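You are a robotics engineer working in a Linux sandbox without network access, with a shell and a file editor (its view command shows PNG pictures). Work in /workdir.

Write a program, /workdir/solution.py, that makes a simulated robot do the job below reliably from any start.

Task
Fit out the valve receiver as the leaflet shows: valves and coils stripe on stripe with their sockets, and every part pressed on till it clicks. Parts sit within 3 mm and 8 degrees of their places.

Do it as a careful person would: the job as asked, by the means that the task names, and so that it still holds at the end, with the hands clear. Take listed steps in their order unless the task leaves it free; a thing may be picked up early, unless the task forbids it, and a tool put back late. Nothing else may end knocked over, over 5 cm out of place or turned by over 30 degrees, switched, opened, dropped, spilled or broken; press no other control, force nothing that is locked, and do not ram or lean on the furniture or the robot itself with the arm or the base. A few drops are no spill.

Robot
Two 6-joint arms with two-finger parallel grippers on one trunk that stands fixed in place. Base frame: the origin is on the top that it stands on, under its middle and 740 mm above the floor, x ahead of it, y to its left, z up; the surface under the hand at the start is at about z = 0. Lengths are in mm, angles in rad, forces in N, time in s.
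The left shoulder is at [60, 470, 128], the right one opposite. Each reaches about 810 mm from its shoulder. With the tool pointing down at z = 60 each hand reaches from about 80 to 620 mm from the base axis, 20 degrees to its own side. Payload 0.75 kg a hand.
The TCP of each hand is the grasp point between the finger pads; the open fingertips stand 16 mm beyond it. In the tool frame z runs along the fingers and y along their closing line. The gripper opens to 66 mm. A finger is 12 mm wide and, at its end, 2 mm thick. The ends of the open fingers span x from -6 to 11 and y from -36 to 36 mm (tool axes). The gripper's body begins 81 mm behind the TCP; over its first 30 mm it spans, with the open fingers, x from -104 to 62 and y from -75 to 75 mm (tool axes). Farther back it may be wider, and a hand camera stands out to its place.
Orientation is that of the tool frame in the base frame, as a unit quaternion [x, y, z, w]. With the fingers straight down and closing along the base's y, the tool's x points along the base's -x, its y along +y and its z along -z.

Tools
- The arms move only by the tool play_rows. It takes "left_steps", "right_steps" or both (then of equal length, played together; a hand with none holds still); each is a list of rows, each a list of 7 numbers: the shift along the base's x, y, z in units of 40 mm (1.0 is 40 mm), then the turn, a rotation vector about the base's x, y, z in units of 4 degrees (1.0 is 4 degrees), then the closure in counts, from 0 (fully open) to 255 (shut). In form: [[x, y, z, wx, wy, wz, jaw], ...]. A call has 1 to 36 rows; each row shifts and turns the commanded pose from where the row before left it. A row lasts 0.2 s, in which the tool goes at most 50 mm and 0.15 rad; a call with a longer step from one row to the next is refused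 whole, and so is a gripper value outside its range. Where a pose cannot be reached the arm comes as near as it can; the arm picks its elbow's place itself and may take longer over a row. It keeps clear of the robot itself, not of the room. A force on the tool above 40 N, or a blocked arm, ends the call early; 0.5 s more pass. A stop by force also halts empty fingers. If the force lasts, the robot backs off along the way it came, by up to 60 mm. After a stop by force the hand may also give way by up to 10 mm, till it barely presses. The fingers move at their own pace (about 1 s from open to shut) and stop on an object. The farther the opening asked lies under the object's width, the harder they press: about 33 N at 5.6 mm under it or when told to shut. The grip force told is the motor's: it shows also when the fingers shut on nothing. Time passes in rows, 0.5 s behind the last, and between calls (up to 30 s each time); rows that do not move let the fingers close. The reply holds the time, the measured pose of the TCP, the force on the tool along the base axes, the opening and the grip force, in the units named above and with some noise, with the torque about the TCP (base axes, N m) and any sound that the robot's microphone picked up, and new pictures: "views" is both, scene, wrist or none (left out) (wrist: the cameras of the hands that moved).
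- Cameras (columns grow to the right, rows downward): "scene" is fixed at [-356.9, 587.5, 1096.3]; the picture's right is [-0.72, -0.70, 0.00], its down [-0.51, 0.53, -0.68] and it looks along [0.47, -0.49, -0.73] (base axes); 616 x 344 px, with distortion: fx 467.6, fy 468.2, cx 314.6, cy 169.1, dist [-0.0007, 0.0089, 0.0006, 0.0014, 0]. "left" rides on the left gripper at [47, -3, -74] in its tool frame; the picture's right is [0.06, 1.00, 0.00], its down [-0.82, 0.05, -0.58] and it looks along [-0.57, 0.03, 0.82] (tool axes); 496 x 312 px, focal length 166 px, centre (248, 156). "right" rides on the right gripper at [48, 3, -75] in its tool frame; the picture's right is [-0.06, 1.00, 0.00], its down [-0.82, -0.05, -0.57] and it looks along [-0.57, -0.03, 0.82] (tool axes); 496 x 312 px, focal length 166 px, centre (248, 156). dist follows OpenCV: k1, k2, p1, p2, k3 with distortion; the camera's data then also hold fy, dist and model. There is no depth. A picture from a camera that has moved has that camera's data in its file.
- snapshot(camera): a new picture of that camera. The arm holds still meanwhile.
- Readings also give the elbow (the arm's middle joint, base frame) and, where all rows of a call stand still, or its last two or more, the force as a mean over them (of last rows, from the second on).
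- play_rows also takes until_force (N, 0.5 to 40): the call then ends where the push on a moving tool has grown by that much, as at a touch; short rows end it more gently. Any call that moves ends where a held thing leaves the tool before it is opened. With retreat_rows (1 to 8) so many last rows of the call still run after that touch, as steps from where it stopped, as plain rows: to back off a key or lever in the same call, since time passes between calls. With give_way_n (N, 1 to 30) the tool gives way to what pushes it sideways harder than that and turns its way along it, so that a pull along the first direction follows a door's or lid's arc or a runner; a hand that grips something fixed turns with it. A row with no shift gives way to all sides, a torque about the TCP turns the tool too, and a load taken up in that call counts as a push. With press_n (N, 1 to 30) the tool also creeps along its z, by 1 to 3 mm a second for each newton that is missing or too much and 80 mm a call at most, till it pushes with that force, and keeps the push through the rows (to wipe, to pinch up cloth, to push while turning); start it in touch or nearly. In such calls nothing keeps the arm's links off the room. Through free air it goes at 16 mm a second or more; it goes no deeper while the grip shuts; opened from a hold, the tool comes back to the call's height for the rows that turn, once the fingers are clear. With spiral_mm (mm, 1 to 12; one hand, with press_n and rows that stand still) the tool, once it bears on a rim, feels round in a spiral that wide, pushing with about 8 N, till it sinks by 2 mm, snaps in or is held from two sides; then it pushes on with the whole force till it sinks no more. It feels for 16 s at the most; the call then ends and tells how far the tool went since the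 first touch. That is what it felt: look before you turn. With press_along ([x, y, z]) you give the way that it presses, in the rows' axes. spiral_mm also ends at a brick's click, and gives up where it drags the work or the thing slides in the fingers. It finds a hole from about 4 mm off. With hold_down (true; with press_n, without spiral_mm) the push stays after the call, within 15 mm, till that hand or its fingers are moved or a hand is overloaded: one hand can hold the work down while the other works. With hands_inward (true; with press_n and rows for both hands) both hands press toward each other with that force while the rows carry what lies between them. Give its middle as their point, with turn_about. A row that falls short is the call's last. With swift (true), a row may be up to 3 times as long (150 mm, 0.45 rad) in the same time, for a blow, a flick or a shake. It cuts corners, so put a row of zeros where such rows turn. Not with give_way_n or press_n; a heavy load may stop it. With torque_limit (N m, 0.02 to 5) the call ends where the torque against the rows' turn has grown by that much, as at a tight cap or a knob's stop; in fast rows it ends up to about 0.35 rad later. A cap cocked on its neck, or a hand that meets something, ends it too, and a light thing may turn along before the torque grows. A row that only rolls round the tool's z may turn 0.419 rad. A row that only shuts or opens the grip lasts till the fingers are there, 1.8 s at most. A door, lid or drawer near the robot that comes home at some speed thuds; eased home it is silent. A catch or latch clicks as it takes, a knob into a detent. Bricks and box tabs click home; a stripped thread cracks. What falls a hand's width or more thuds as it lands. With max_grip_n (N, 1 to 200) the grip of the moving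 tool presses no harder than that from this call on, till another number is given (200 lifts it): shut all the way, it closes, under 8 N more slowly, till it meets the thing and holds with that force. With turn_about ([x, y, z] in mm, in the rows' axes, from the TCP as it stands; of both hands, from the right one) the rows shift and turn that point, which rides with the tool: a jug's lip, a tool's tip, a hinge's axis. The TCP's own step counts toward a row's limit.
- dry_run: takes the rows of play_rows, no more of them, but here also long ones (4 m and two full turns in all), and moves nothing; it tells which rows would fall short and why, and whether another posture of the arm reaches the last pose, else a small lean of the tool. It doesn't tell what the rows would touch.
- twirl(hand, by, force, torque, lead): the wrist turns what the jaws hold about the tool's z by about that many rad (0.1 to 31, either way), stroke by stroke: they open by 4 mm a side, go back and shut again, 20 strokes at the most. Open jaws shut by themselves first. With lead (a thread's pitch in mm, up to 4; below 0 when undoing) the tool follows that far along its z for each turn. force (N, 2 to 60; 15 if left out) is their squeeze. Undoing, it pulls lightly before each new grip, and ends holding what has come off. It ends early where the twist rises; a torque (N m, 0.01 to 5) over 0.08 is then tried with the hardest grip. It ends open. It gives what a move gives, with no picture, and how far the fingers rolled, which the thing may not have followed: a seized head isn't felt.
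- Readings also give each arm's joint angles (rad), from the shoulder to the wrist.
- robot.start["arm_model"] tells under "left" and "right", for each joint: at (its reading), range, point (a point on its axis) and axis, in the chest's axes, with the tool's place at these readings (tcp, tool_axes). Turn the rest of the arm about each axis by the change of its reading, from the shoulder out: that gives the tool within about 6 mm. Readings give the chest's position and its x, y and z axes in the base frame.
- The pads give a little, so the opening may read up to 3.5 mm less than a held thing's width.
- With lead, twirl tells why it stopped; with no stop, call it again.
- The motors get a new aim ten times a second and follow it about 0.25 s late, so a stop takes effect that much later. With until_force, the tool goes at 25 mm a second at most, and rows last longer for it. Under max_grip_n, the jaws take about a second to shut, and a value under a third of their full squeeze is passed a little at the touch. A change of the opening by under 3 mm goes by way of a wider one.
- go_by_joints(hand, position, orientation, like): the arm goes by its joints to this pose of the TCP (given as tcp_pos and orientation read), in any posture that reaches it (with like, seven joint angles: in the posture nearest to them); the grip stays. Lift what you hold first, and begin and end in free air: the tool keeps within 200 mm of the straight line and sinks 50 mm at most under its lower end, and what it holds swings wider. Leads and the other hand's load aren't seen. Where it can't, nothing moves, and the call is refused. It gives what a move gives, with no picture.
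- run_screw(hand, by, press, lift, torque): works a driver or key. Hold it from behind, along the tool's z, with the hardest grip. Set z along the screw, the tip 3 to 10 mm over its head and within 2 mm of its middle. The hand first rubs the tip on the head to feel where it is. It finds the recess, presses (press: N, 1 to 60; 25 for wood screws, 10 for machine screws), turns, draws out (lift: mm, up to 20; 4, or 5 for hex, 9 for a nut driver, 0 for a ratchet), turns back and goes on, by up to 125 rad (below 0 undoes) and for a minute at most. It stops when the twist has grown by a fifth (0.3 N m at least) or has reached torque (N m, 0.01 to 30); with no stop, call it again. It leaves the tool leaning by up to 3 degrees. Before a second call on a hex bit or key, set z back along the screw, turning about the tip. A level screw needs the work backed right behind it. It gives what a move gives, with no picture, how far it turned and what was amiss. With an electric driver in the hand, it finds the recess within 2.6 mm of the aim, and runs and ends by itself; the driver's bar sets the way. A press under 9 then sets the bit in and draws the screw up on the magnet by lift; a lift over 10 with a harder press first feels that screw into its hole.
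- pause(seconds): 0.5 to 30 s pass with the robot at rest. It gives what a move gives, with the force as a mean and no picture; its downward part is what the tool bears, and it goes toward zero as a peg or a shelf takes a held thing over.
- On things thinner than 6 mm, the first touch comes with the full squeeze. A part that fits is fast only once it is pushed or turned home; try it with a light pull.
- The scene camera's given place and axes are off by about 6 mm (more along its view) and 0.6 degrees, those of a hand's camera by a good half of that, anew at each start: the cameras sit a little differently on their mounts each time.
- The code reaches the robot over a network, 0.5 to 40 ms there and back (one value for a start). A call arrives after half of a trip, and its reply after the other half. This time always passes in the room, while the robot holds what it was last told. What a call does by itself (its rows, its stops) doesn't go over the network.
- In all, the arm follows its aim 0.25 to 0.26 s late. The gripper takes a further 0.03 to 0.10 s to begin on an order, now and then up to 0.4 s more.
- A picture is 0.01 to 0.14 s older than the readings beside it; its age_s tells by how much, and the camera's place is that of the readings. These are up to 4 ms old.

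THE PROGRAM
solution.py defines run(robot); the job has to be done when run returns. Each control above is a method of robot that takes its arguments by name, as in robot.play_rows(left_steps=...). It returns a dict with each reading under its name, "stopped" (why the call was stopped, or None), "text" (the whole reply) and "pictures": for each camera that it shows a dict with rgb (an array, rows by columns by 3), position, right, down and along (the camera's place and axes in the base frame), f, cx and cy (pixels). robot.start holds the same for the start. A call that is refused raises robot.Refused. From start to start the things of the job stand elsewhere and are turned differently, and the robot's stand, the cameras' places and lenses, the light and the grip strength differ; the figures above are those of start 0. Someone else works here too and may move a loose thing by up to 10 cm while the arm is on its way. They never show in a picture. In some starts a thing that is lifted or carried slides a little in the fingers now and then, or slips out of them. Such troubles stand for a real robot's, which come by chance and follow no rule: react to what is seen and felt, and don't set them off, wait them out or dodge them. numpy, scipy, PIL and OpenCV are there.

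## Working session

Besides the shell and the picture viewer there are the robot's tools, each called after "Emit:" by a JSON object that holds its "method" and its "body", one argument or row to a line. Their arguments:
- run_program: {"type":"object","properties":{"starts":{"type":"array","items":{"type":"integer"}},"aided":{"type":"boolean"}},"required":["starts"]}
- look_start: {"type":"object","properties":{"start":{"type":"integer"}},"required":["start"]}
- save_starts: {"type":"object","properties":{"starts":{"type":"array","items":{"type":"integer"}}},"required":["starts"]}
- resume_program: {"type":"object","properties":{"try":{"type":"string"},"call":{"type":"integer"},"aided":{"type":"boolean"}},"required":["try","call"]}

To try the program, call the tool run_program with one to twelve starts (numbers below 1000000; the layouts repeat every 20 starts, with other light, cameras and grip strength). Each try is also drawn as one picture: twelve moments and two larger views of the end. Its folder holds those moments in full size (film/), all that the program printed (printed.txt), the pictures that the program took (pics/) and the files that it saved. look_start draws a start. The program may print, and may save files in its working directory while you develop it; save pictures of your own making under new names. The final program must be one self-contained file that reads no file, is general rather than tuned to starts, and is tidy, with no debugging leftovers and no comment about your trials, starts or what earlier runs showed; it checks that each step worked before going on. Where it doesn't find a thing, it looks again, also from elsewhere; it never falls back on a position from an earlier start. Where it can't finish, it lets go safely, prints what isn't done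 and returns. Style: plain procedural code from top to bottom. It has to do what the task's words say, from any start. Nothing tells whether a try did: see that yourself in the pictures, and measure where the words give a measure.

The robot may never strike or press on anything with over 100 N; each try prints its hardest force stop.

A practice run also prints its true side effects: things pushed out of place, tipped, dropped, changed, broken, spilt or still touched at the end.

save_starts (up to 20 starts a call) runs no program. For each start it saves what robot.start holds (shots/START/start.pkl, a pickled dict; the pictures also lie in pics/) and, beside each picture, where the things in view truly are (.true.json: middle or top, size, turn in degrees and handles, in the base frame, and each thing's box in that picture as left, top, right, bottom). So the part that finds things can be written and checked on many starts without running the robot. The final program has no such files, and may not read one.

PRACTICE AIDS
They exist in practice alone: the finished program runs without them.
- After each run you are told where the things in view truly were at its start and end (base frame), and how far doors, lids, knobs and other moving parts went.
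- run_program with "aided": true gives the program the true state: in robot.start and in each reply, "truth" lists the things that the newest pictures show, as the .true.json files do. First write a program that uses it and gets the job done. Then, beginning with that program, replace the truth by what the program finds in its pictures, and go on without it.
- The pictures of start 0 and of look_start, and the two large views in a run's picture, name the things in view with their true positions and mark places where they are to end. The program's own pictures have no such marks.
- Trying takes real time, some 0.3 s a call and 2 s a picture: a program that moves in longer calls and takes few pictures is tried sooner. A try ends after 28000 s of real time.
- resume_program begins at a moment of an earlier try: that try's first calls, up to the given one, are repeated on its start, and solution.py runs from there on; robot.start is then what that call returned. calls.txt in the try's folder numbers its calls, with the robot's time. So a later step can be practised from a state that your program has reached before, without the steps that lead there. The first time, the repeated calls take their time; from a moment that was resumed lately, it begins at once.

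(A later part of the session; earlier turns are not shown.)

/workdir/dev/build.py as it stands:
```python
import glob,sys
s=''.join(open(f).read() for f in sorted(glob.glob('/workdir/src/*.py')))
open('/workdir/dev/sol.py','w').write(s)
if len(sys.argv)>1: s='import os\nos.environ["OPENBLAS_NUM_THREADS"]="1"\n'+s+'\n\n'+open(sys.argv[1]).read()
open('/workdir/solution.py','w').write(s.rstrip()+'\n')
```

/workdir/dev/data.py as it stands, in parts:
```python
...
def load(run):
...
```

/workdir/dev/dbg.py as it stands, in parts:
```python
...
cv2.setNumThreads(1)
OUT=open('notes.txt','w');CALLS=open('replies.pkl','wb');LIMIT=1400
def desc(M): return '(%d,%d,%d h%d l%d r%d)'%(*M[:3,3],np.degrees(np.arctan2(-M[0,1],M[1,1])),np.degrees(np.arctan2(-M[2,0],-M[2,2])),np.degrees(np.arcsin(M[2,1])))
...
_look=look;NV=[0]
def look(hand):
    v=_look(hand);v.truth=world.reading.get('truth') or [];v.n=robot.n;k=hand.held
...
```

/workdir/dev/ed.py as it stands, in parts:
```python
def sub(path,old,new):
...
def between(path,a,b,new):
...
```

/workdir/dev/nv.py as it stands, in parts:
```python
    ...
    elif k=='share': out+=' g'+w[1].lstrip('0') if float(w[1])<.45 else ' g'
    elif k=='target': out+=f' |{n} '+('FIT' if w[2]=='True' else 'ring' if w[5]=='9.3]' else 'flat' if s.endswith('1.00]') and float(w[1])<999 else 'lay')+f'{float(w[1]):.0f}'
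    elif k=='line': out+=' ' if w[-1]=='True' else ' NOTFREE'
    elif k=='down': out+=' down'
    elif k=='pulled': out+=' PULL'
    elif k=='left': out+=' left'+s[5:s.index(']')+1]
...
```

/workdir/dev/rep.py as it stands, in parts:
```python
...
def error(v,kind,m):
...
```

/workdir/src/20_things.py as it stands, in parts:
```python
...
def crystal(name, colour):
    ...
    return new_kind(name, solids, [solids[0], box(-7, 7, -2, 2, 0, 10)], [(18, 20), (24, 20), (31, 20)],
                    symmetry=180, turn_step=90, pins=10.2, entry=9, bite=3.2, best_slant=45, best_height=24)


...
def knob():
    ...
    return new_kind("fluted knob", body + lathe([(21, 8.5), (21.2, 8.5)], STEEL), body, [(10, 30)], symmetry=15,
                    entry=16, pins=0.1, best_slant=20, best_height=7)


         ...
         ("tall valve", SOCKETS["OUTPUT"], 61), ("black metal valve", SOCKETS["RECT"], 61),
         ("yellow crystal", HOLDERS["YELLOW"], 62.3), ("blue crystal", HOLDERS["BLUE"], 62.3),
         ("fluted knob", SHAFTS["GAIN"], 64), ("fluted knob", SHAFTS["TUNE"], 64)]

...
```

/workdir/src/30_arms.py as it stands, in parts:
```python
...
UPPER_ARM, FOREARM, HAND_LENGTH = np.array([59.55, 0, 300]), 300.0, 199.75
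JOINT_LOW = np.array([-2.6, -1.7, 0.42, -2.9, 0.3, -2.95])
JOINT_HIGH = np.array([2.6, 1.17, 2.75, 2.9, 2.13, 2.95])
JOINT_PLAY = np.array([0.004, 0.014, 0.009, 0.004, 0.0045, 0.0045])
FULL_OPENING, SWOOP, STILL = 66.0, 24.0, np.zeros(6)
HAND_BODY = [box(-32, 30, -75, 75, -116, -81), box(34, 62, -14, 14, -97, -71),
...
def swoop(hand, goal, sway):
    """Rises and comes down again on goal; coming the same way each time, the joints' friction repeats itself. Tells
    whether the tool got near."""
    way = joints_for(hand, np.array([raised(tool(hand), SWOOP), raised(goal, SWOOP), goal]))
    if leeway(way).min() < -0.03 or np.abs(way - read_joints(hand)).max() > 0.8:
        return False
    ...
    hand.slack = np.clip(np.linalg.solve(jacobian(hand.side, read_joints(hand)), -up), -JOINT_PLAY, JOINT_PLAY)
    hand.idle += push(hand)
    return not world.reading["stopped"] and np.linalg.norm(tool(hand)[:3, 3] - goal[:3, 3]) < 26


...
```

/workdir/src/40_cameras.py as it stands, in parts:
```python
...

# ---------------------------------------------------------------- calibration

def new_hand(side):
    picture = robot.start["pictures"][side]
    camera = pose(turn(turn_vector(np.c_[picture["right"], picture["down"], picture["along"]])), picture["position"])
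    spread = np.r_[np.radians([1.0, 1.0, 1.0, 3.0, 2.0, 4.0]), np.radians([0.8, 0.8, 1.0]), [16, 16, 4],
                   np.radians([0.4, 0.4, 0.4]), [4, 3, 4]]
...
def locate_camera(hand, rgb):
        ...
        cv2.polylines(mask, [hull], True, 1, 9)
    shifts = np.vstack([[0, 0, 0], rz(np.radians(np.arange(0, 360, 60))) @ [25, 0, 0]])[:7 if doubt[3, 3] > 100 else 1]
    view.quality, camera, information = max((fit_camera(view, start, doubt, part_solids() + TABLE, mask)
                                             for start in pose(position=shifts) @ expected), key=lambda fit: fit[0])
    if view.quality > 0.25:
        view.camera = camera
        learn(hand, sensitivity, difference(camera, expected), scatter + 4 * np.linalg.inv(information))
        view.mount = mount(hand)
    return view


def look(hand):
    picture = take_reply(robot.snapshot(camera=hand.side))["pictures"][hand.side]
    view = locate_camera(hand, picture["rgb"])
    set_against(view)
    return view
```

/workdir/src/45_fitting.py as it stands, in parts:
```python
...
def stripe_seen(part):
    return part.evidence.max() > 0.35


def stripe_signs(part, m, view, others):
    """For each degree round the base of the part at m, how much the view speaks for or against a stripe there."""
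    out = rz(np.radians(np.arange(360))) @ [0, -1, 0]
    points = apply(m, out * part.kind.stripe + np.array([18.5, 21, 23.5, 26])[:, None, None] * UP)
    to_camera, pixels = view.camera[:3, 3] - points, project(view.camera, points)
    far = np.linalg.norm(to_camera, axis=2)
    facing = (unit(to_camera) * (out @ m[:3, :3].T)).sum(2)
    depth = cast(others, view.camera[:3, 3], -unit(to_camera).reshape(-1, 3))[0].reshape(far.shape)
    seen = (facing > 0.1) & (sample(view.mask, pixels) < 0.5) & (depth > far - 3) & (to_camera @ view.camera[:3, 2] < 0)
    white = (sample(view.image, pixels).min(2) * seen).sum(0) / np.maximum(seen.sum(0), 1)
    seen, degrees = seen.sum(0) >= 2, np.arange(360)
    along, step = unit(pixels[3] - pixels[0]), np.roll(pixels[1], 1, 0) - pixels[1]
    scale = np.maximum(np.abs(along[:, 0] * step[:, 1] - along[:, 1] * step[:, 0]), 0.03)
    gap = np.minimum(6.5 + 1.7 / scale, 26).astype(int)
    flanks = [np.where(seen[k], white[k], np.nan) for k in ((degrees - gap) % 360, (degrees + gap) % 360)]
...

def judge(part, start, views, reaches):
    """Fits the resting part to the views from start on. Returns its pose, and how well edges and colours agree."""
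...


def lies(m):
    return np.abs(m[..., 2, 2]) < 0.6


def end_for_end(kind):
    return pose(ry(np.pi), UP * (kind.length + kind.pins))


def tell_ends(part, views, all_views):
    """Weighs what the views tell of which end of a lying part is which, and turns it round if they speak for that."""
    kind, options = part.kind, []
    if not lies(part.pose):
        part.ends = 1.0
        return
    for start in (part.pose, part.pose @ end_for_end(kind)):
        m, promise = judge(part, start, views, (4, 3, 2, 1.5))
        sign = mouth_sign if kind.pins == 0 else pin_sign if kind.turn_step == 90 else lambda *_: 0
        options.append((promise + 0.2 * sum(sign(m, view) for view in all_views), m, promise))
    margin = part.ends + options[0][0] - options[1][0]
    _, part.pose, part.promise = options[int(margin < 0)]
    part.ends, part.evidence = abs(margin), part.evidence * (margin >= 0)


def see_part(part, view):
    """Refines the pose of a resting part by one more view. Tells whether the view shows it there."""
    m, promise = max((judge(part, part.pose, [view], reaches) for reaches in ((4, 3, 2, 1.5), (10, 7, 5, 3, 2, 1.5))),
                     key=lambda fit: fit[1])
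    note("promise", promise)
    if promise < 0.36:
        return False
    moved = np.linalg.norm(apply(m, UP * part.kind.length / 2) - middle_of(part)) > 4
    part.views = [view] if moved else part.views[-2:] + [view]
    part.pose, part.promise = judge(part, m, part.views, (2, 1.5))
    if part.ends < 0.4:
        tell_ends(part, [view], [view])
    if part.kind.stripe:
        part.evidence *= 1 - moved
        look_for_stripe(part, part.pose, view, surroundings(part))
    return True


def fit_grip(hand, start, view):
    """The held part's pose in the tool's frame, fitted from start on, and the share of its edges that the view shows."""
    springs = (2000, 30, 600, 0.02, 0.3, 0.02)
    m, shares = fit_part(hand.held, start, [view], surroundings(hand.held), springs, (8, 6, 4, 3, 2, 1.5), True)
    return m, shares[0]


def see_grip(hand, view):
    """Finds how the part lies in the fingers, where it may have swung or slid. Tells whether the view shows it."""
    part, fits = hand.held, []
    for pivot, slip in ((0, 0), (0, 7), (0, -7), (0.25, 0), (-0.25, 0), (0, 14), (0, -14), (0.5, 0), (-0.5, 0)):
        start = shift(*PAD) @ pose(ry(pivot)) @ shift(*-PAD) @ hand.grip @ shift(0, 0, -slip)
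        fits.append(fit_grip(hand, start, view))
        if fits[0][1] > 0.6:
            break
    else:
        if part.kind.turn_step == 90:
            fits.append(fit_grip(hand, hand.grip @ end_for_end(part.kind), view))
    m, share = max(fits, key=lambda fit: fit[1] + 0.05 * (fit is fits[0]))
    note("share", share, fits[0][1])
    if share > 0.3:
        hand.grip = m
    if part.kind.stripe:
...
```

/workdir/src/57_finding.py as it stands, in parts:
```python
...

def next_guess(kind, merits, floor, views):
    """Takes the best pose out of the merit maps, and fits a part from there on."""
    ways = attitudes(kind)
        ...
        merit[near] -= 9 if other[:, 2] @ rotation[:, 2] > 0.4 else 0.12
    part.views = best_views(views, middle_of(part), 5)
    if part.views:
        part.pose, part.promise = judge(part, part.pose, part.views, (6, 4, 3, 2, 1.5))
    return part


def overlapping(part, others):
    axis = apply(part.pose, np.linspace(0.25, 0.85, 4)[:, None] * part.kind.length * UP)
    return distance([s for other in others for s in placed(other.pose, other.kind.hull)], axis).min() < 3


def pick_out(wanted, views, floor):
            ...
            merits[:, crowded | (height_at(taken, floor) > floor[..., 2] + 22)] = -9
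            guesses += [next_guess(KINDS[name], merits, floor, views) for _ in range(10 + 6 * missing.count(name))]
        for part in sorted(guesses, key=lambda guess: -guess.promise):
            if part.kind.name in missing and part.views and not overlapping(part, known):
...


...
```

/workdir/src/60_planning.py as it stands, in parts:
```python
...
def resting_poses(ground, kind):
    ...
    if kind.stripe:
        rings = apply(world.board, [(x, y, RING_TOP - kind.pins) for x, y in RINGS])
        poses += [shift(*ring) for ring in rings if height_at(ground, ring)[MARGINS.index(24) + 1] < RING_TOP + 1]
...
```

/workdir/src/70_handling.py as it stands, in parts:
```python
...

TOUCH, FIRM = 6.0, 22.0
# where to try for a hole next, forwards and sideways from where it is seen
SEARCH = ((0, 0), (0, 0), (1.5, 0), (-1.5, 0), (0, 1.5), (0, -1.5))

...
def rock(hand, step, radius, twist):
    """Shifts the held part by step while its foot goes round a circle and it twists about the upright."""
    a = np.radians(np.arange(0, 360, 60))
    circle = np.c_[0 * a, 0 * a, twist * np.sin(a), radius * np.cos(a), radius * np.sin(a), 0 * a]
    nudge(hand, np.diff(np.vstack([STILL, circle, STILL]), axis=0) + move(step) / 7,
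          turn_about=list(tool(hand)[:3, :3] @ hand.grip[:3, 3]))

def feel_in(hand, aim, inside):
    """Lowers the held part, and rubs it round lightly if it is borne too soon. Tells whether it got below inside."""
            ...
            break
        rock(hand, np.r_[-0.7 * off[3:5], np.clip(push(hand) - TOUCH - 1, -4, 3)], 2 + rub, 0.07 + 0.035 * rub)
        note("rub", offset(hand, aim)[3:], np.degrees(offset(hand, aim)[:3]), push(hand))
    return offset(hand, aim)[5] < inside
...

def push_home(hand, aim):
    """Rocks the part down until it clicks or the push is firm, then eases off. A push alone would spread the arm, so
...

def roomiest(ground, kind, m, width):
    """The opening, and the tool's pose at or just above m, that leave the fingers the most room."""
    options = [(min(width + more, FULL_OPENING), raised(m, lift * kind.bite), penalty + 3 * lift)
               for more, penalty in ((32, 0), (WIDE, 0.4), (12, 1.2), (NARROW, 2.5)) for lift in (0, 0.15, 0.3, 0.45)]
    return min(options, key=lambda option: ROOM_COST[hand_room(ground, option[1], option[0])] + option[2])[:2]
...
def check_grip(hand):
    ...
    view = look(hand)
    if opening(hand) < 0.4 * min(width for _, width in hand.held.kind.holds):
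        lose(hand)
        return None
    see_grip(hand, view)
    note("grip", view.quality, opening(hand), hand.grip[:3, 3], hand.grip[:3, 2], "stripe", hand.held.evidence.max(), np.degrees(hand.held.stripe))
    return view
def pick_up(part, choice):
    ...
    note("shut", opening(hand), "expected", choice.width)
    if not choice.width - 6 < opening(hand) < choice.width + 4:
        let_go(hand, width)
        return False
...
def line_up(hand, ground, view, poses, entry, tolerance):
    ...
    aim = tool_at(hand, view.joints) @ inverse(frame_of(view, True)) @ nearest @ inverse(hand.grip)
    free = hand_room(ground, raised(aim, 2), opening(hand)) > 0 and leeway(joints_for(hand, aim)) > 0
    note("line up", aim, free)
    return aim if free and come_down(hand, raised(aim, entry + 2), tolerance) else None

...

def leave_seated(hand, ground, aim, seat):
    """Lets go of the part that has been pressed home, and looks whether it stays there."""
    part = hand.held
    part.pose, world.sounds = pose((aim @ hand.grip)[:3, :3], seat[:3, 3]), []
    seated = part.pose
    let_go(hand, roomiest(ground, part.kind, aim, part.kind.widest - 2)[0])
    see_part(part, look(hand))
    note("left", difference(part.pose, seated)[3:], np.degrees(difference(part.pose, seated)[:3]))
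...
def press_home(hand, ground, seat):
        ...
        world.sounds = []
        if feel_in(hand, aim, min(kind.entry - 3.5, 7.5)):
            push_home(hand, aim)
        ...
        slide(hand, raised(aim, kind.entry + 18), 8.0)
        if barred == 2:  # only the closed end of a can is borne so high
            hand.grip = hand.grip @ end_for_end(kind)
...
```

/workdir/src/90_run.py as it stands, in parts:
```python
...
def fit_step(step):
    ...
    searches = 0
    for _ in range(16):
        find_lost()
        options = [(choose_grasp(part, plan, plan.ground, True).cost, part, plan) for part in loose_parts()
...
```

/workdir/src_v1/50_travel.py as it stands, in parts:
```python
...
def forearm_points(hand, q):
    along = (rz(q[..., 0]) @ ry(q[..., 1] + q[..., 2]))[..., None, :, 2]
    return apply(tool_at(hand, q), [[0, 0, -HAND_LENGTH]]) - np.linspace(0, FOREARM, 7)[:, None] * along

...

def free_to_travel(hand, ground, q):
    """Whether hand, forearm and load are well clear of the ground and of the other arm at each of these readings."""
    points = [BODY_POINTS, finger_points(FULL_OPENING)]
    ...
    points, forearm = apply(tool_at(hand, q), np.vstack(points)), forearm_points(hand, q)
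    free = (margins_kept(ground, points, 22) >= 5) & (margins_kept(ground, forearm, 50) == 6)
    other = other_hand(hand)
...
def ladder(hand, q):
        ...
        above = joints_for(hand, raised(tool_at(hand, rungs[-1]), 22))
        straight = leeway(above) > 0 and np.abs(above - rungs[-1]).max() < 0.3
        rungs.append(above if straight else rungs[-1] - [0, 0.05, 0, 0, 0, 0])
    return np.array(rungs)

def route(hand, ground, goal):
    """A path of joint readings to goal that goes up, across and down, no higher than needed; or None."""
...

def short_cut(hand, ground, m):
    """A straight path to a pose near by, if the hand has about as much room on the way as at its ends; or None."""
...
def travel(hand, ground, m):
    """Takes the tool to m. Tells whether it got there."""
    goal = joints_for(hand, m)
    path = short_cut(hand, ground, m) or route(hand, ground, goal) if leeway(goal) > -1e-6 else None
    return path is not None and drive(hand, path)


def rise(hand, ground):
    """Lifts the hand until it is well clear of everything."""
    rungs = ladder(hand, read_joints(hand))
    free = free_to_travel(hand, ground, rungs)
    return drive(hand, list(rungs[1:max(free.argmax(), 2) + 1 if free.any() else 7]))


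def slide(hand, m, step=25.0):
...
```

```bash
cd /workdir
python3 dev/build.py dev/dbg.py; cd dev; cat ../runs/017_*/notes.txt | grep " swoop " | awk '{print int($NF+0.5)}' | sort -n | uniq -c | tr '\n' ';'; echo; python3 nd.py 017_start40 228 247 r | cut -c1-150 | grep -v "share\|grip\|true held\|swoop\|lower"; python3 nd.py 017_start42 279 283 r | cut -c1-150 | grep -v "share\|true held"; python3 nd.py 017_start44 260 264 r | cut -c1-150 | grep -v "share\|true held"
```

```text
      1 -27;      1 -1;     13 0;     63 1;    269 2;    193 3;     12 4;      1 6;      1 8;      3 9;      3 10;      5 11;      2 12;      2 13;      1 14;      1 15;      1 18;      1 32;
228 !! play_rows None snap
  229 set_opening 2 [0. 0. 0.] -> [432.3  48.3 123.5] F [ 0.4 -1.1  2.2] w 65.9 g 0.1
  230 rise 4 [  0.4  -1.3 110.7] -> [433.6  47.8 214.5] F [-0.5 -0.2 -4. ] w 65.9 g 0.1
231 left [1.1 0.0 2.4] [-1.2 -1.2 -0.0]
231 STEP 3 screening can
231 choice screening can 4.74 left (154,131,24 h-171 l-45 r14) 49.77
231 choice screening can 6.32 left (157,131,26 h-172 l-25 r0) 50.40
231 choice screening can 9.31 right (173,132,25 h-172 l-25 r-15) 34.40
  232 travel 12 [-160.1  380.5   30.6] -> [277.4 427.3 265.9] F [ 3.3 -2.   2.3] w 65.9 g 0.1
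  233 travel 25 [-116.9  567.1 -178.4] -> [159.2 138.4  78.1] F [-0.8 -9.6  0. ] w 65.8 g 0.0
234 seen [-0.4 -0.9 3.9] [0.2 -1.1 0.6] stripe 0.00 0.00 0.82
  235 travel 2 [  0.2  -5.1 -32.6] -> [162.2 134.5  45. ] F [ 0.1 -2.2  0.9] w 65.8 g 0.0
236 seen [0.0 -0.4 0.2] [0.1 -0.4 -0.2] stripe 0.00 0.00 0.82
236 pick open 66.00 pose [217.6 138.6 22.7] [-0.99 -0.15 0.01]
  240 set_opening 2 [0. 0. 0.] -> [158.5 135.7  22.9] F [ 0.  -2.8  3.9] w 38.5 g 33.1
240 shut 38.50 expected 42
  241 rise 6 [ -4.4   5.  137.5] -> [158.4 140.2 155.9] F [ -0.3 -11.4  -3.2] w 38.5 g 32.9
242 target 7.17 True [442.6 -78.2 59.0] [0.00 0.00 1.00]
243 target 11.34 False [274.0 164.0 9.0] [0.00 0.00 1.00]
244 target 11.65 False [144.0 -186.0 0.0] [0.00 0.00 1.00]
245 target 11.88 False [154.0 64.0 0.0] [0.00 0.00 1.00]
246 target 12.35 False [524.0 -386.0 0.0] [0.00 0.00 1.00]
279 grip 0.37 40.40 [39.0 1.3 53.8] [-0.63 -0.02 -0.77] stripe 0.00 0.00
279 target 5.52 True [436.7 -75.7 59.0] [0.00 0.00 1.00]
  280 travel 20 [  20.7 -207.1    6.8] -> [433.1 -78.1 216.7] F [-0.8  0.2  1.6] w 37.7 g 32.3
281 grip 0.45 37.70 [37.1 -1.0 54.1] [-0.66 0.02 -0.75] stripe 0.00 0.00
281 line up (432,-67,123 h-59 l41 r0) True
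282 grip 0.45 37.70 [37.1 -1.1 55.1] [-0.66 0.02 -0.75] stripe 0.00 0.00
282 target 10.80 False [178.0 126.0 0.0] [0.00 0.00 1.00]
  283 travel 29 [-246.5  205.6 -146.1] -> [188.  128.6  75.6] F [ 0.8 -1.   2.2] w 37.7 g 32.9
260 grip 0.27 28.80 [23.0 -0.7 60.7] [-0.38 0.02 -0.93] stripe 0.83 18.96
260 target 15.21 True [466.1 -50.9 61.0] [0.00 0.00 1.00]
  261 travel 24 [-87.7 372.2  44.7] -> [445.  -54.5 282.2] F [-1.9 -1.4 -0.9] w 28.8 g 32.9
262 grip 0.51 28.80 [23.3 -1.0 61.3] [-0.38 0.02 -0.92] stripe 1.07 18.62
262 line up (464,-51,126 h11 l22 r1) True
263 grip 0.51 28.80 [23.3 -1.0 61.4] [-0.38 0.02 -0.92] stripe 1.16 18.54
263 target 17.78 False [508.9 -356.0 9.3] [0.00 0.00 1.00]
  264 travel 10 [  26.4 -264.5 -172.8] -> [ 470.2 -321.9  109.2] F [ 5.1  2.2 -0.8] w 28.8 g 33.7
```

```bash
cd /workdir/dev; python3 - <<'E'
from vw import seq
import numpy as np,sol as S
np.set_printoptions(precision=2,suppress=True,linewidth=200)
for run,ns in(('017_start44',(259,261,264)),('017_start42',(278,280))):
  R={r[0]:r for r in seq(f'/workdir/runs/{run}/replies.pkl')}
  for n in ns:
    _,_,by,k,r=R[n];side='left' if 'left_steps' in k else 'right';S.world.reading=r;h=S.Record(side=side);q=S.read_joints(h)
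    print(n,by,side,r[side+'_tcp_pos'],q,r['time'],r['stopped'])
    if n==261:
        m=S.tool_pose(R[259][4],side)
        for row in k[side+'_steps']: m=S.nudged(m,np.r_[np.radians(row[3:6]*4),row[:3]*40]);print('   ',m[:3,3].round(),S.backward(side,m))
E
```

```text
259 rise right [514.8, -386.0, 112.0] [ 0.03  0.5   1.29  0.36  1.53 -2.12] 488.2 None
261 travel right [445.0, -54.5, 282.2] [ 0.89  0.75  0.25 -0.18  1.81  0.4 ] 492.7 None
    [ 519. -368.  106.] [ 0.08  0.54  1.24  0.32  1.54 -1.96]
    [ 523. -349.  114.] [ 0.13  0.54  1.2   0.29  1.54 -1.8 ]
    [ 527. -329.  123.] [ 0.19  0.55  1.15  0.27  1.55 -1.65]
    [ 529. -309.  132.] [ 0.24  0.55  1.11  0.24  1.55 -1.49]
    [ 529. -288.  141.] [ 0.29  0.55  1.07  0.21  1.55 -1.33]
    [ 529. -267.  151.] [ 0.34  0.56  1.03  0.18  1.56 -1.18]
    [ 527. -246.  162.] [ 0.39  0.56  0.99  0.15  1.56 -1.02]
    [ 524. -225.  173.] [ 0.44  0.56  0.95  0.12  1.56 -0.86]
    [ 520. -203.  184.] [ 0.49  0.56  0.91  0.08  1.56 -0.71]
    [ 514. -182.  196.] [ 0.55  0.56  0.87  0.05  1.56 -0.55]
    [ 507. -161.  207.] [ 0.6   0.56  0.84  0.02  1.55 -0.39]
    [ 498. -140.  220.] [ 0.65  0.56  0.8  -0.01  1.55 -0.23]
    [ 488. -120.  232.] [ 0.7   0.56  0.77 -0.04  1.55 -0.07]
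    [ 476. -100.  245.] [ 0.75  0.55  0.74 -0.08  1.54  0.08]
    [463. -81. 258.] [ 0.81  0.55  0.71 -0.11  1.54  0.25]
    [449. -63. 272.] [ 0.86  0.54  0.68 -0.14  1.53  0.41]
    [433. -45. 285.] [ 0.91  0.54  0.66 -0.18  1.53  0.57]
    [416. -29. 299.] [ 0.97  0.53  0.64 -0.21  1.52  0.73]
    [421. -22. 270.] [ 0.97  0.58  0.63 -0.21  1.52  0.73]
    [425. -17. 241.] [ 0.97  0.64  0.63 -0.21  1.52  0.73]
    [428. -12. 212.] [ 0.97  0.69  0.62 -0.21  1.52  0.73]
    [427. -14. 201.] [ 0.97  0.63  0.77 -0.22  1.42  0.76]
    [427. -14. 179.] [ 0.97  0.62  0.86 -0.22  1.34  0.78]
    [427. -14. 157.] [ 0.97  0.62  0.94 -0.23  1.27  0.8 ]
264 travel right [470.2, -321.9, 109.2] [0.34 0.09 1.92 0.02 0.73 0.09] 496.0 None
278 rise left [413.8, 130.7, 208.7] [-0.54  0.77  0.6  -0.68  2.08  1.78] 509.0 None
280 travel left [433.1, -78.1, 216.7] [-0.95  0.77  0.56 -0.07  1.17  0.03] 513.9 None
```

```bash
cd /workdir/dev; python3 - <<'E'
from rep import *
ims=[];lab=[]
for r,n,name in(('40',471,'tall'),('40',474,'tall'),('40',480,'tall'),('45',387,'tall'),('42',468,'tall'),('40',640,'yellow'),('42',961,'fluted'),('41',911,'blue'),('41',929,'blue'),('40',388,'green')):
    V={v['n']:v for v in load('017_start'+r) if v['by'].startswith('still')};n=min(V,key=lambda k:abs(k-n));v=pic(V[n]);w=mkview(v)
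    nm,m=min([(p[0],p[1]) for p in v['parts'] if p[0].startswith(name) and not p[3]],key=lambda p:np.linalg.norm(p[1][:3,3]-v['tool'][:3,3]));k=S.KINDS[nm]
    ims.append(draw(w,[(S.placed(m,k.solids),[],(0,255,0))],S.apply(m,S.UP*k.length*.5),70,140/70));lab.append(f"{r}/{n} q{v['q']:.2f}");print(r,n,error(v,k,m))
montage(ims,5,'/workdir/v/a.png',1,lab)
E
```

```text
40 472 (array([2.4, 4.1, 1.7]), 0, np.float64(0.0), 140.0, np.float64(-135.0))
40 475 (array([ 2.9,  1. , -0.8]), 0, np.float64(0.5550158205173609), 140.0, np.float64(-134.99906869966392))
40 481 (array([ 3.6,  3.1, -3.1]), 0, np.float64(1.087614369159637), 140.0, np.float64(-134.99528606644046))
45 388 (array([ 1.1, -0.6, -3. ]), 0, np.float64(0.7194999531232962), 144.0, np.float64(-165.49844247413114))
42 469 (array([ 1.1,  1.6, -4.2]), 0, np.float64(1.359808745667532), -118.0, np.float64(-30.4896603985651))
40 640 (array([-44.1, -21.6,   1.8]), 90, np.float64(89.7370470874963), -17.0, np.float64(162.71551030624994))
42 961 (array([-71.4, -17. ,  -3.4]), 0, np.float64(19.24186451012249), -17.0, np.float64(0.08641382755371581))
41 884 (array([-0.3,  0. ,  0.5]), 90, np.float64(90.53142032348437), -68.0, np.float64(-68.38416041934259))
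41 943 (array([-1.1, -0. ,  1.7]), 90, np.float64(91.38970811381955), -68.0, np.float64(-67.1871234492716))
40 389 (array([-5. , 10.3, -0.5]), 89, np.float64(90.0), 54.0, np.float64(45.0))
```

View /workdir/v/a.png

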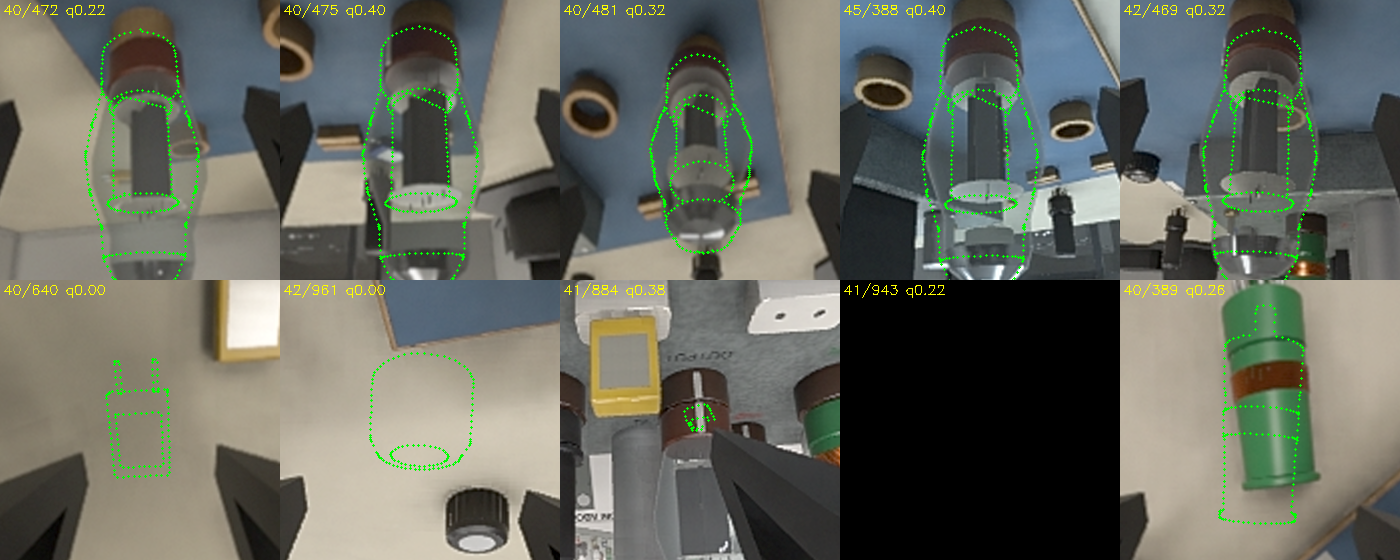

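```bash
cd /workdir; python3 - <<'E'
import sys;sys.path.insert(0,'dev')
from ed import *
# ---- arms
sub('src/30_arms.py','JOINT_LOW = np.array([-2.6, -1.7, 0.42,','JOINT_LOW = np.array([-2.6, -1.7, 0.55,')
sub('src/30_arms.py','FULL_OPENING, SWOOP','JOINT_STIFFNESS = np.array([100e3, 240e3, 380e3, 70e3, 110e3, 9e3])\nFULL_OPENING, SWOOP')
sub('src/30_arms.py','''    if leeway(way).min() < -0.03 or''','''    if leeway(way + [0, 0, 0.1, 0, 0, 0]).min() < -0.03 or''')
sub('src/30_arms.py','''    hand.idle += push(hand)
    return not world.reading["stopped"] and np.linalg.norm(tool(hand)[:3, 3] - goal[:3, 3]) < 26
''','''    borne = hand.idle + push(hand)
    hand.idle = min(borne, 4)
    return not world.reading["stopped"] and borne < 9 and np.linalg.norm(tool(hand)[:3, 3] - goal[:3, 3]) < 26
''')
sub('src/30_arms.py','whether the tool got near."""','whether the tool got near without meeting anything."""')
# ---- travel
sub('src/50_travel.py','np.linspace(0, FOREARM, 7)','np.linspace(0, FOREARM, 13)')
sub('src/50_travel.py','def free_to_travel(hand, ground, q):\n    """Whether hand, forearm and load are well clear of the ground and of the other arm at each of these readings."""','def free_to_travel(hand, ground, q, margin=5):\n    """Whether hand, forearm and load are clear of the ground and of the other arm at each of these readings."""')
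sub('src/50_travel.py','(margins_kept(ground, points, 22) >= 5) & (margins_kept(ground, forearm, 50) == 6)','(margins_kept(ground, points, 22) >= margin) & (margins_kept(ground, forearm, 50) > margin)')
sub('src/50_travel.py','straight = leeway(above) > 0 and np.abs','straight = leeway(above) > 0 and above[2] > (0.82 if len(rungs) > 2 else 0.62) and np.abs')
sub('src/50_travel.py','and np.abs(above - rungs[-1]).max() < 0.3\n        rungs.append(above if straight else rungs[-1] - [0, 0.05, 0, 0, 0, 0])','\n        smooth = np.abs(above - rungs[-1]).max() < 0.3\n        rungs.append(above if straight and smooth else rungs[-1] - [0, 0.05, -0.03, 0, 0, 0])')
between('src/50_travel.py','def route(','def short_cut','''def route(hand, ground, goal, margin):
    """A path of joint readings to goal that goes up, across and down, no higher than needed; or None."""
    up, down = ladder(hand, read_joints(hand)), ladder(hand, goal)
    starts, ends = (np.nonzero(free_to_travel(hand, ground, rungs, margin))[0] for rungs in (up, down))
    pairs = [(i, j) for i in starts[::2] for j in ends[::2]]
    for i, j in sorted(pairs, key=lambda pair: (sum(pair), max(pair))):
        across = joint_path(hand, up[i], down[j])
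        if free_to_travel(hand, ground, np.linspace(up[i], down[j], 2 * len(across) + 1), margin).all():
            return list(up[1:i + 1]) + across + list(down[:j][::-1])
    note("no route", margin, len(starts), len(ends), list(up[0]), list(goal))
    return None


''')
between('src/50_travel.py','    goal = joints_for(hand, m)\n    path = short_cut','def rise','''    goal = joints_for(hand, m)
    for _ in range(2 * (leeway(goal) > -1e-6)):
        path = short_cut(hand, ground, m) or route(hand, ground, goal, 5) or route(hand, ground, goal, 3)
        if path is None or not drive(hand, path):
            return False
        if np.linalg.norm(tool(hand)[:3, 3] - m[:3, 3]) < 24:
            return True
        note("short", tool(hand), m)
    return False


''')
# ---- fitting
between('src/45_fitting.py','def judge(','def end_for_end','''def lies(m):
    return np.abs(m[..., 2, 2]) < 0.6


def judge(part, start, views, reaches, level=False):
    """Fits the resting part to the views from start on; if level, it keeps its height and tilt. Returns its pose, and
    how well edges and colours agree."""
    springs = (1e6, 1e6, 60, 0.03, 0.03, 50) if level else (100, 100, 60, 0.03, 0.03, 0.15)
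    m, shares = fit_part(part, start, views, surroundings(part), springs, reaches)
    return m, shares.sum() / (len(shares) + 0.2) + 0.2 * colour_merit(part.kind, m, views)


def levelled(kind, m):
    """The pose near m in which the part would stand, or a crystal lie, squarely on what is under it; or None."""
    axis, middle = m[:3, 1 if lies(m) else 2], apply(m, UP * kind.length / 2)
    under = 500 - cast(world.receiver + TABLE, np.r_[middle[:2], 500], -UP[None])[0][0]
    sunk = bool(kind.stripe) and min(abs(under - RING_TOP), abs(under - SOCKET_TOP)) < 0.3
    height = under + (kind.lying if lies(m) else kind.length / 2 - sunk * (RING_TOP - RING_FOOT))
    if abs(axis[2]) < 0.95 or abs(middle[2] - height) > 8 or lies(m) and kind.turn_step < 90:
        return None
    rotation = turn(np.cross(axis, UP) * np.sign(axis[2])) @ m[:3, :3]
    return pose(rotation, (*middle[:2], height)) @ shift(0, 0, -kind.length / 2)


def best_fit(part, views, fits):
    """The best of these fits, or a level one near it unless that is clearly worse."""
    m, promise = max(fits, key=lambda fit: fit[1])
    starts = [start for start in (levelled(part.kind, m), levelled(part.kind, part.pose)) if start is not None]
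    level = [judge(part, start, views, (6, 4, 3, 2, 1.5), True) for start in starts]
    return max(level + [(m, promise)], key=lambda fit: fit[1] + 0.07 * (fit[0] is not m))


''')
between('src/45_fitting.py','def see_part(',None,'''def see_part(part, view):
    """Refines the pose of a resting part by one more view. Tells whether the view shows it there."""
    m, promise = best_fit(part, [view], [judge(part, part.pose, [view], reaches)
                                         for reaches in ((4, 3, 2, 1.5), (10, 7, 5, 3, 2, 1.5))])
    note("promise", promise)
    if promise < 0.36:
        return False
    moved = np.linalg.norm(apply(m, UP * part.kind.length / 2) - middle_of(part))
    part.pose, part.views = m, [view] if moved > 4 else part.views[-2:] + [view]
    part.pose, part.promise = best_fit(part, part.views, [judge(part, m, part.views, (2, 1.5))])
    if part.ends < 0.4:
        tell_ends(part, [view], [view])
    if part.kind.stripe:
        part.evidence *= moved < (5 if lies(m) else 12)
        look_for_stripe(part, part.pose, view, surroundings(part))
    return True


def fit_grip(hand, start, view):
    """The held part's pose in the tool's frame, fitted from start on, and the share of its edges that the view shows.
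    A crystal's face tells little of its slant and its distance, so these are held more stiffly."""
    springs = (2000, 30, 600, 0.02, 0.3, 0.02) if hand.held.kind.turn_step < 90 else (2000, 6e4, 600, 6, 0.3, 6)
    m, shares = fit_part(hand.held, start, [view], surroundings(hand.held), springs, (8, 6, 4, 3, 2, 1.5), True)
    return m, shares[0]


def see_grip(hand, view):
    """Finds how the part lies in the fingers, where it may have swung, slid or stayed askew. Tells whether the view
    shows it."""
    part, fits = hand.held, []
    across = unit(np.cross(hand.grip[:3, 2], [0, 1, 0]))
    for swing, slip, skew in ((0, 0, 0), (0, 7, 0), (0, -7, 0), (0.25, 0, 0), (-0.25, 0, 0), (0, 0, 0.25),
                              (0, 0, -0.25), (0, 14, 0), (0, -14, 0), (0.5, 0, 0), (-0.5, 0, 0)):
        start = shift(*PAD) @ pose(ry(swing) @ turn(skew * across)) @ shift(*-PAD) @ hand.grip @ shift(0, 0, -slip)
        fits.append(fit_grip(hand, start, view))
        if fits[0][1] > 0.58:
            break
    else:
        if part.kind.turn_step == 90:
            fits.append(fit_grip(hand, hand.grip @ end_for_end(part.kind), view))
    m, share = max(fits, key=lambda fit: fit[1] + (0.05 if part.kind.turn_step < 90 else 0.12) * (fit is fits[0]))
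    note("share", share, fits[0][1])
    if share > 0.28:
        hand.grip = m
    if part.kind.stripe:
        part.evidence *= 0.3
        look_for_stripe(part, frame_of(view, True) @ hand.grip, view, surroundings(part))
    return share > 0.28


''')
sub('src/60_planning.py','(x, y, RING_TOP - kind.pins)','(x, y, RING_FOOT)')
# ---- finding
sub('src/57_finding.py','''    part.views = best_views(views, middle_of(part), 5)
    if part.views:
        part.pose, part.promise = judge(part, part.pose, part.views, (6, 4, 3, 2, 1.5))
    return part
''','''    return part


def likely_guesses(kind):
    """Parts of this kind in the places that are made for it."""
    places = [(*place, height) for name, place, height in STEPS if name == kind.name]
    places += [(*ring, RING_FOOT) for ring in RINGS if kind.stripe]
    return [new_part(kind, world.board @ pose(rz(-np.pi / 2), place)) for place in places]


def try_guess(part, views):
    part.views = best_views(views, middle_of(part), 5)
    if part.views:
        part.pose, part.promise = judge(part, part.pose, part.views, (6, 4, 3, 2, 1.5))
    if part.promise > 0.35:
        part.pose, part.promise = best_fit(part, part.views, [(part.pose, part.promise)])
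''')
sub('src/57_finding.py','def next_guess(kind, merits, floor, views):\n    """Takes the best pose out of the merit maps, and fits a part from there on."""','def next_guess(kind, merits, floor):\n    """A part in the best pose of the merit maps, which is taken out of them."""')
sub('src/57_finding.py','''            guesses += [next_guess(KINDS[name], merits, floor, views) for _ in range(10 + 6 * missing.count(name))]
''','''            guesses += [next_guess(KINDS[name], merits, floor) for _ in range(10 + 6 * missing.count(name))]
            guesses += [part for part in likely_guesses(KINDS[name]) if not overlapping(part, known)]
        for part in guesses:
            try_guess(part, views)
''')
sub('src/57_finding.py','''def overlapping(part, others):
''','''def overlapping(part, others):
    """Whether the part would be within one of the others; a can may stand over a seated valve."""
    others = [other for other in others if not (part.kind.pins == 0 and other.seated and other.kind.stripe)]
''')
E
sed -i 's/ 0\.62) $/ 0.62)/' src/50_travel.py; grep -n -A9 "^def ladder" src/50_travel.py
```

```text
74:def ladder(hand, q):
75-    """Readings that lead up from q: straight up as far as the arm reaches, and then by its shoulder."""
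76-    rungs = [q]
77-    for _ in range(12):
78-        above = joints_for(hand, raised(tool_at(hand, rungs[-1]), 22))
79-        straight = leeway(above) > 0 and above[2] > (0.82 if len(rungs) > 2 else 0.62)
80-        smooth = np.abs(above - rungs[-1]).max() < 0.3
81-        rungs.append(above if straight and smooth else rungs[-1] - [0, 0.05, -0.03, 0, 0, 0])
82-    return np.array(rungs)
83-
```

```bash
cd /workdir; python3 - <<'E'
import sys;sys.path.insert(0,'dev')
from ed import *
sub('src/50_travel.py','rungs[-1] - [0, 0.05, -0.03, 0, 0, 0]','rungs[-1] + [0, -0.05, 0.03 * (len(rungs) > 5), 0, 0, 0]')
sub('src/20_things.py','HOLDERS["YELLOW"], 62.3), ("blue crystal", HOLDERS["BLUE"], 62.3)','HOLDERS["YELLOW"], 61.7), ("blue crystal", HOLDERS["BLUE"], 61.7)')
sub('src/20_things.py','SHAFTS["GAIN"], 64), ("fluted knob", SHAFTS["TUNE"], 64)','SHAFTS["GAIN"], 65.8), ("fluted knob", SHAFTS["TUNE"], 65.8)')
sub('src/20_things.py','entry=16, pins=0.1','entry=14, pins=0.1')
sub('src/20_things.py','pins=10.2, entry=9,','pins=10.2, entry=9.5,')
sub('src/70_handling.py','TOUCH, FIRM = 6.0, 22.0','TOUCH, STEADY_PULL = 6.0, 26.0')
sub('src/70_handling.py','(1.5, 0), (-1.5, 0), (0, 1.5)','(2.5, 0), (-2.5, 0), (0, 1.5)')
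sub('src/70_handling.py','circle, STILL]), axis=0) + move(step) / 7,','circle, STILL]), axis=0) + step / 7,')
sub('src/70_handling.py','"""Shifts the held part by step while','"""Nudges the held part by step while')
sub('src/70_handling.py','''        rock(hand, np.r_[-0.7 * off[3:5], np.clip(push(hand) - TOUCH - 1, -4, 3)], 2 + rub, 0.07 + 0.035 * rub)
''','''        step = bearing(hand, np.clip(push(hand) - TOUCH - 1, -3, 3)) - off * [0.5, 0.5, 0, 0.7, 0.7, 0]
        rock(hand, step, 2 + rub, 0.07 + 0.035 * rub)
''')
sub('src/70_handling.py','def feel_in(','''def bearing(hand, force):
    """The step about the held part's foot by which the soft arm pulls it upwards with this much more force."""
    slope = jacobian(hand.side, read_joints(hand))
    slope[3:] += np.cross(slope[:3].T, tool(hand)[:3, :3] @ hand.grip[:3, 3]).T
    return slope @ (slope[5] * force / JOINT_STIFFNESS)


def bear(hand, start, force, radius):
    """Pulls upwards with this much more force while keeping the part in line with start. Returns the step made."""
    step = bearing(hand, force) - 0.4 * offset(hand, start) * [1, 1, 1, 1, 1, 0]
    rock(hand, step, radius, 0.025 * radius)
    return step


def feel_in(''')
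between('src/70_handling.py','def push_home(','def roomiest','''def push_home(hand, force):
    """Rocks the part down until it clicks or the push is this hard. If it jams, a light grip lets it right itself."""
    start, strain = tool(hand), 0
    for _ in range(7):
        if clicked() or push(hand) > force or offset(hand, start)[5] < -12 or world.reading["stopped"]:
            break
        strain += bear(hand, start, -3.5, 1.5)
        note("push", offset(hand, start)[3:], np.degrees(offset(hand, start)[:3]), push(hand), world.sounds)
    if not clicked() and force < 15:
        nudge(hand, [STILL] * 5, max_grip_n=3)
        note("loose", offset(hand, start)[3:], np.degrees(offset(hand, start)[:3]), push(hand), world.sounds)
    if push(hand) > TOUCH / 2:
        rock(hand, offset(hand, start) - strain + bearing(hand, 2), 0, 0)


def press_on(hand, aim):
    """Pushes the part home, taking a fresh grip after each push. Tells whether it clicked and stayed so when let go."""
    seated, width = aim @ hand.grip, opening(hand) + 8
    for force in (12, 14, 20):
        push_home(hand, force)
        set_opening(hand, width)
        note("opened", offset(hand, aim)[3:], world.sounds)
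        if clicked():
            return True
        set_opening(hand, 0)
        hand.grip = inverse(tool(hand)) @ seated
        if opening(hand) < width - 14:
            break
    return False


def lift_off(hand):
    """Draws the gripped part upwards, and if it is caught, out with a steady pull that is too weak to lift the board.
    Tells whether it came free."""
    start, strain = tool(hand), move(20 * UP)
    nudge(hand, [strain / 2] * 2 + [STILL])
    for _ in range(22):
        note("lift", offset(hand, start)[3:], push(hand))
        if offset(hand, start)[5] > 4 and push(hand) > -13 or world.reading["stopped"]:
            return True
        strain += bear(hand, start, np.clip(push(hand) + STEADY_PULL, -8, 8), 0)
        if push(hand) < 6 - STEADY_PULL:
            take_reply(robot.pause(seconds=8))
    rock(hand, offset(hand, start) - strain, 0, 0)
    return False


''')
sub('src/70_handling.py','((32, 0), (WIDE, 0.4), (12, 1.2), (NARROW, 2.5))','((32, 0), (WIDE, 0.7), (12, 2.2), (NARROW, 5))')
sub('src/70_handling.py','''    if opening(hand) < 0.4 * min(width for _, width in hand.held.kind.holds):
        lose(hand)
        return None
    see_grip(hand, view)
''','''    narrowest = min(width for _, width in hand.held.kind.holds)
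    if opening(hand) < 0.4 * narrowest or world.reading[hand.side + "_grasp_force"] < 8:
        lose(hand)
        return None
    view.shows_part = see_grip(hand, view)
''')
sub('src/70_handling.py','''    if not choice.width - 6 < opening(hand) < choice.width + 4:
''','''    if not choice.width - 6 < opening(hand) < choice.width + 4 or not lift_off(hand):
''')
sub('src/70_handling.py','''    free = hand_room(ground, raised(aim, 2), opening(hand)) > 0 and leeway(joints_for(hand, aim)) > 0
''','''    free = hand_room(ground, raised(aim, 6), opening(hand)) > 0 and leeway(joints_for(hand, aim)) > -0.02
''')
sub('src/70_handling.py','return aim if free and come_down','return aim if free and view.shows_part and come_down')
sub('src/70_handling.py','''def leave_seated(hand, ground, aim, seat):
    """Lets go of the part that has been pressed home, and looks whether it stays there."""
    part = hand.held
    part.pose, world.sounds = pose((aim @ hand.grip)[:3, :3], seat[:3, 3]), []
    seated = part.pose
    let_go(hand, roomiest(ground, part.kind, aim, part.kind.widest - 2)[0])
''','''def leave_seated(hand, ground, seated):
    """Lets go of the part that has been pressed home, and looks whether it stays in this pose."""
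    part = hand.held
    part.pose, world.sounds = seated, []
    let_go(hand, roomiest(ground, part.kind, tool(hand), part.kind.widest - 2)[0])
''')
between('src/70_handling.py','        if feel_in(hand, aim, min(kind.entry','        if barred == 2','''        seated = pose((aim @ hand.grip)[:3, :3], seat[:3, 3])
        if feel_in(hand, aim, min(kind.entry - 3.5, 7.5)):
            if press_on(hand, aim):
                return leave_seated(hand, ground, seated)
            if not lift_off(hand):
                return lose(hand)
        barred += offset(hand, aim)[5] > 60
        slide(hand, raised(aim, kind.entry + 18), 8.0)
''')
sub('src/90_run.py','    for _ in range(16):\n        find_lost()','    for _ in range(24):\n        find_lost()')
# ---- board shift
between('src/40_cameras.py','    shifts = np.vstack([[0, 0, 0]','def look(hand)','''    shifts = np.vstack([[0, 0, 0], rz(np.radians(np.arange(0, 360, 60))) @ [25, 0, 0]])[:7 if doubt[3, 3] > 100 else 1]
    view.quality, camera, information = max((fit_camera(view, start, doubt, part_solids() + TABLE, mask)
                                             for start in pose(position=shifts) @ expected), key=lambda fit: fit[0])
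    if view.quality < 0.25 and doubt[3, 3] < 10:
        fit = fit_camera(view, expected, doubt + sensitivity @ BOARD_SLIDE @ sensitivity.T, part_solids() + TABLE, mask)
        if fit[0] > 0.42:
            note("BOARD SLID", view.quality, fit[0], difference(fit[1], expected)[3:])
            view.quality, camera, information = fit
            for each in world.hands.values():
                each.covariance = each.covariance + BOARD_SLIDE
    if view.quality > 0.25:
        view.camera = camera
        learn(hand, sensitivity, difference(camera, expected), scatter + 4 * np.linalg.inv(information))
        view.mount = mount(hand)
    return view


''')
sub('src/40_cameras.py','# ---------------------------------------------------------------- calibration\n','''# ---------------------------------------------------------------- calibration

# how far a hand's errors seem to change if the board slides on the table
BOARD_SLIDE = np.diag(np.r_[np.zeros(8), 0.015, 7, 7, np.zeros(7)] ** 2)

''')
sub('dev/dbg.py','LIMIT=1400','LIMIT=1050')
sub('dev/nv.py',"    elif k=='pulled': out+=' PULL'","    elif k=='loose': out+='~'\n    elif k=='opened': out+='O'\n    elif k=='lift': out+='^'\n    elif k=='no': out+=' NOROUTE'+','.join(w[2:5])\n    elif k in('short','BOARD'): out+=' '+k.upper()")
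sub('dev/nv.py',"w[5]=='9.3]'","w[5] in('9.3]','11.0]')")
E
python3 dev/build.py dev/dbg.py; cat dev/fake.py | cut -c1-220
```

```text
# kinematic stand-in for the robot, to catch coding errors: renders with cast()
import sys,pickle,types,os,numpy as np,cv2,json
sys.path.insert(0,'/workdir/dev');import lay
s=int(sys.argv[1]);os.makedirs('/tmp/fake',exist_ok=True);os.chdir('/tmp/fake');os.system('rm -f views*.pkl')
S=types.ModuleType('S');exec(compile(open('/workdir/solution.py').read(),'solution.py','exec'),S.__dict__)
from scipy.spatial.transform import Rotation as Ro
st=pickle.load(open(f'/workdir/shots/{s}/start.pkl','rb'))
class Fake:
    Refused=KeyboardInterrupt
    def __init__(f):
        f.t=0;f.M={h:S.pose(Ro.from_quat(st[h+'_orientation']).as_matrix(),st[h+'_tcp_pos']) for h in S.SHOULDERS};f.w={h:66. for h in f.M};f.held={h:None for h in f.M}
        f.mount={h:S.inverse(f.M[h])@S.pose(Ro.from_matrix(np.c_[p['right'],p['down'],p['along']]).as_matrix(),p['position']) for h in f.M for p in [st['pictures'][h]]}
        f.P=[]
        for t in lay.things(s):
            if t['name'] in S.KINDS:
                k=S.KINDS[t['name']];a=S.rz(np.radians(t['yaw']+90*(t['name']=='tall valve')))@S.rx(np.radians(t['tilt']));f.P.append([k,S.pose(a,np.array(t['centre'])-a[:,2]*k.length/2)])
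        f.start=f.read();f.start['pictures']={h:dict(st['pictures'][h],rgb=f.render(h)) for h in f.M};f.start['pictures']['scene']=st['pictures']['scene']
    def render(f,h):
        c=f.M[h]@f.mount[h];px=np.stack(np.meshgrid(np.arange(496.),np.arange(312.)),-1).reshape(-1,2)
        so=S.placed(S.shift(374,-64,0),S.receiver_solids())+S.placed(S.shift(565,-64,0),S.LEAFLET)+S.TABLE+[x for k,m in f.P for x in S.placed(m,k.solids+([S.box(-1.7,1.7,-k.stripe-.4,-k.stripe+1,14.5,28.5,S.WHITE)] if k
        im=S.cast(so,c[:3,3],S.rays_of(c,px))[2].reshape(312,496,3);im[S.finger_mask(f.mount[h],f.w[h],0)>0]=30
        return cv2.GaussianBlur(im,(0,0),.7).astype(np.uint8)
    def read(f):
        r=dict(time=f.t,stopped=None,text='')
        for h,M in f.M.items():
            q=S.backward(h,M)*([-1,1,1,-1,1,-1] if h=='left' else 1)
            r.update({h+'_tcp_pos':M[:3,3].copy(),h+'_orientation':Ro.from_matrix(M[:3,:3]).as_quat(),h+'_gripper_width':f.w[h],h+'_ft_force':[0.,0.,0.],h+'_joint angles':[q[0],q[1],0,*q[2:]]})
        r['truth']=[dict(name=k.name,centre=list(S.apply(m,S.UP*k.length/2).round()),yaw=round(np.degrees(np.arctan2(m[0,2],-m[1,2]) if m[2,2]<.7 else np.arctan2(m[1,0],m[0,0]))),tilt=round(np.degrees(np.arccos(min(m[2,2
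        return r
    def snapshot(f,camera): return dict(pictures={camera:dict(rgb=f.render(camera))},truth=f.read()['truth'],stopped=None)
    def play_rows(f,left_steps=None,right_steps=None,turn_about=None,**k):
        heard=None
        for h,rows in(('left',left_steps),('right',right_steps)):
            if rows is None: continue
            assert 1<=len(rows)<=36
            for r in np.array(rows):
                assert np.linalg.norm(r[:3])<=1.25 and np.linalg.norm(r[3:6])*4<=8.6,r
                f.t+=.2;f.M[h]=S.nudged(f.M[h],np.r_[np.radians(r[3:6]*4),r[:3]*40]);w=66*(1-r[6]/255)
                if f.held[h] and w>f.w[h]: f.held[h]=None
                if not f.held[h] and w<1:
                    for p in f.P:
                        c=S.apply(S.inverse(p[1])@f.M[h],S.PAD)
                        if np.hypot(*c[:2])<14 and 0<c[2]<p[0].length: f.held[h]=(p,S.inverse(f.M[h])@p[1]);f.w[h]=min(p[0].holds,key=lambda x:abs(x[0]-c[2]))[1]-1
                if f.held[h]:
                    p=f.held[h][0];p[1]=f.M[h]@f.held[h][1]
                    for n,xy,z in S.STEPS:
                        if n==p[0].name and np.hypot(*(p[1][:2,3]-xy-[374,-64]))<4 and p[1][2,3]<z:
                            f.M[h][2,3]+=z-p[1][2,3];p[1][2,3]=z;heard='snap'
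                else: f.w[h]=w
        f.t+=.5;r=f.read()
        if heard: r['heard']=heard
        return r
if __name__=="__main__": S.run(Fake())
```

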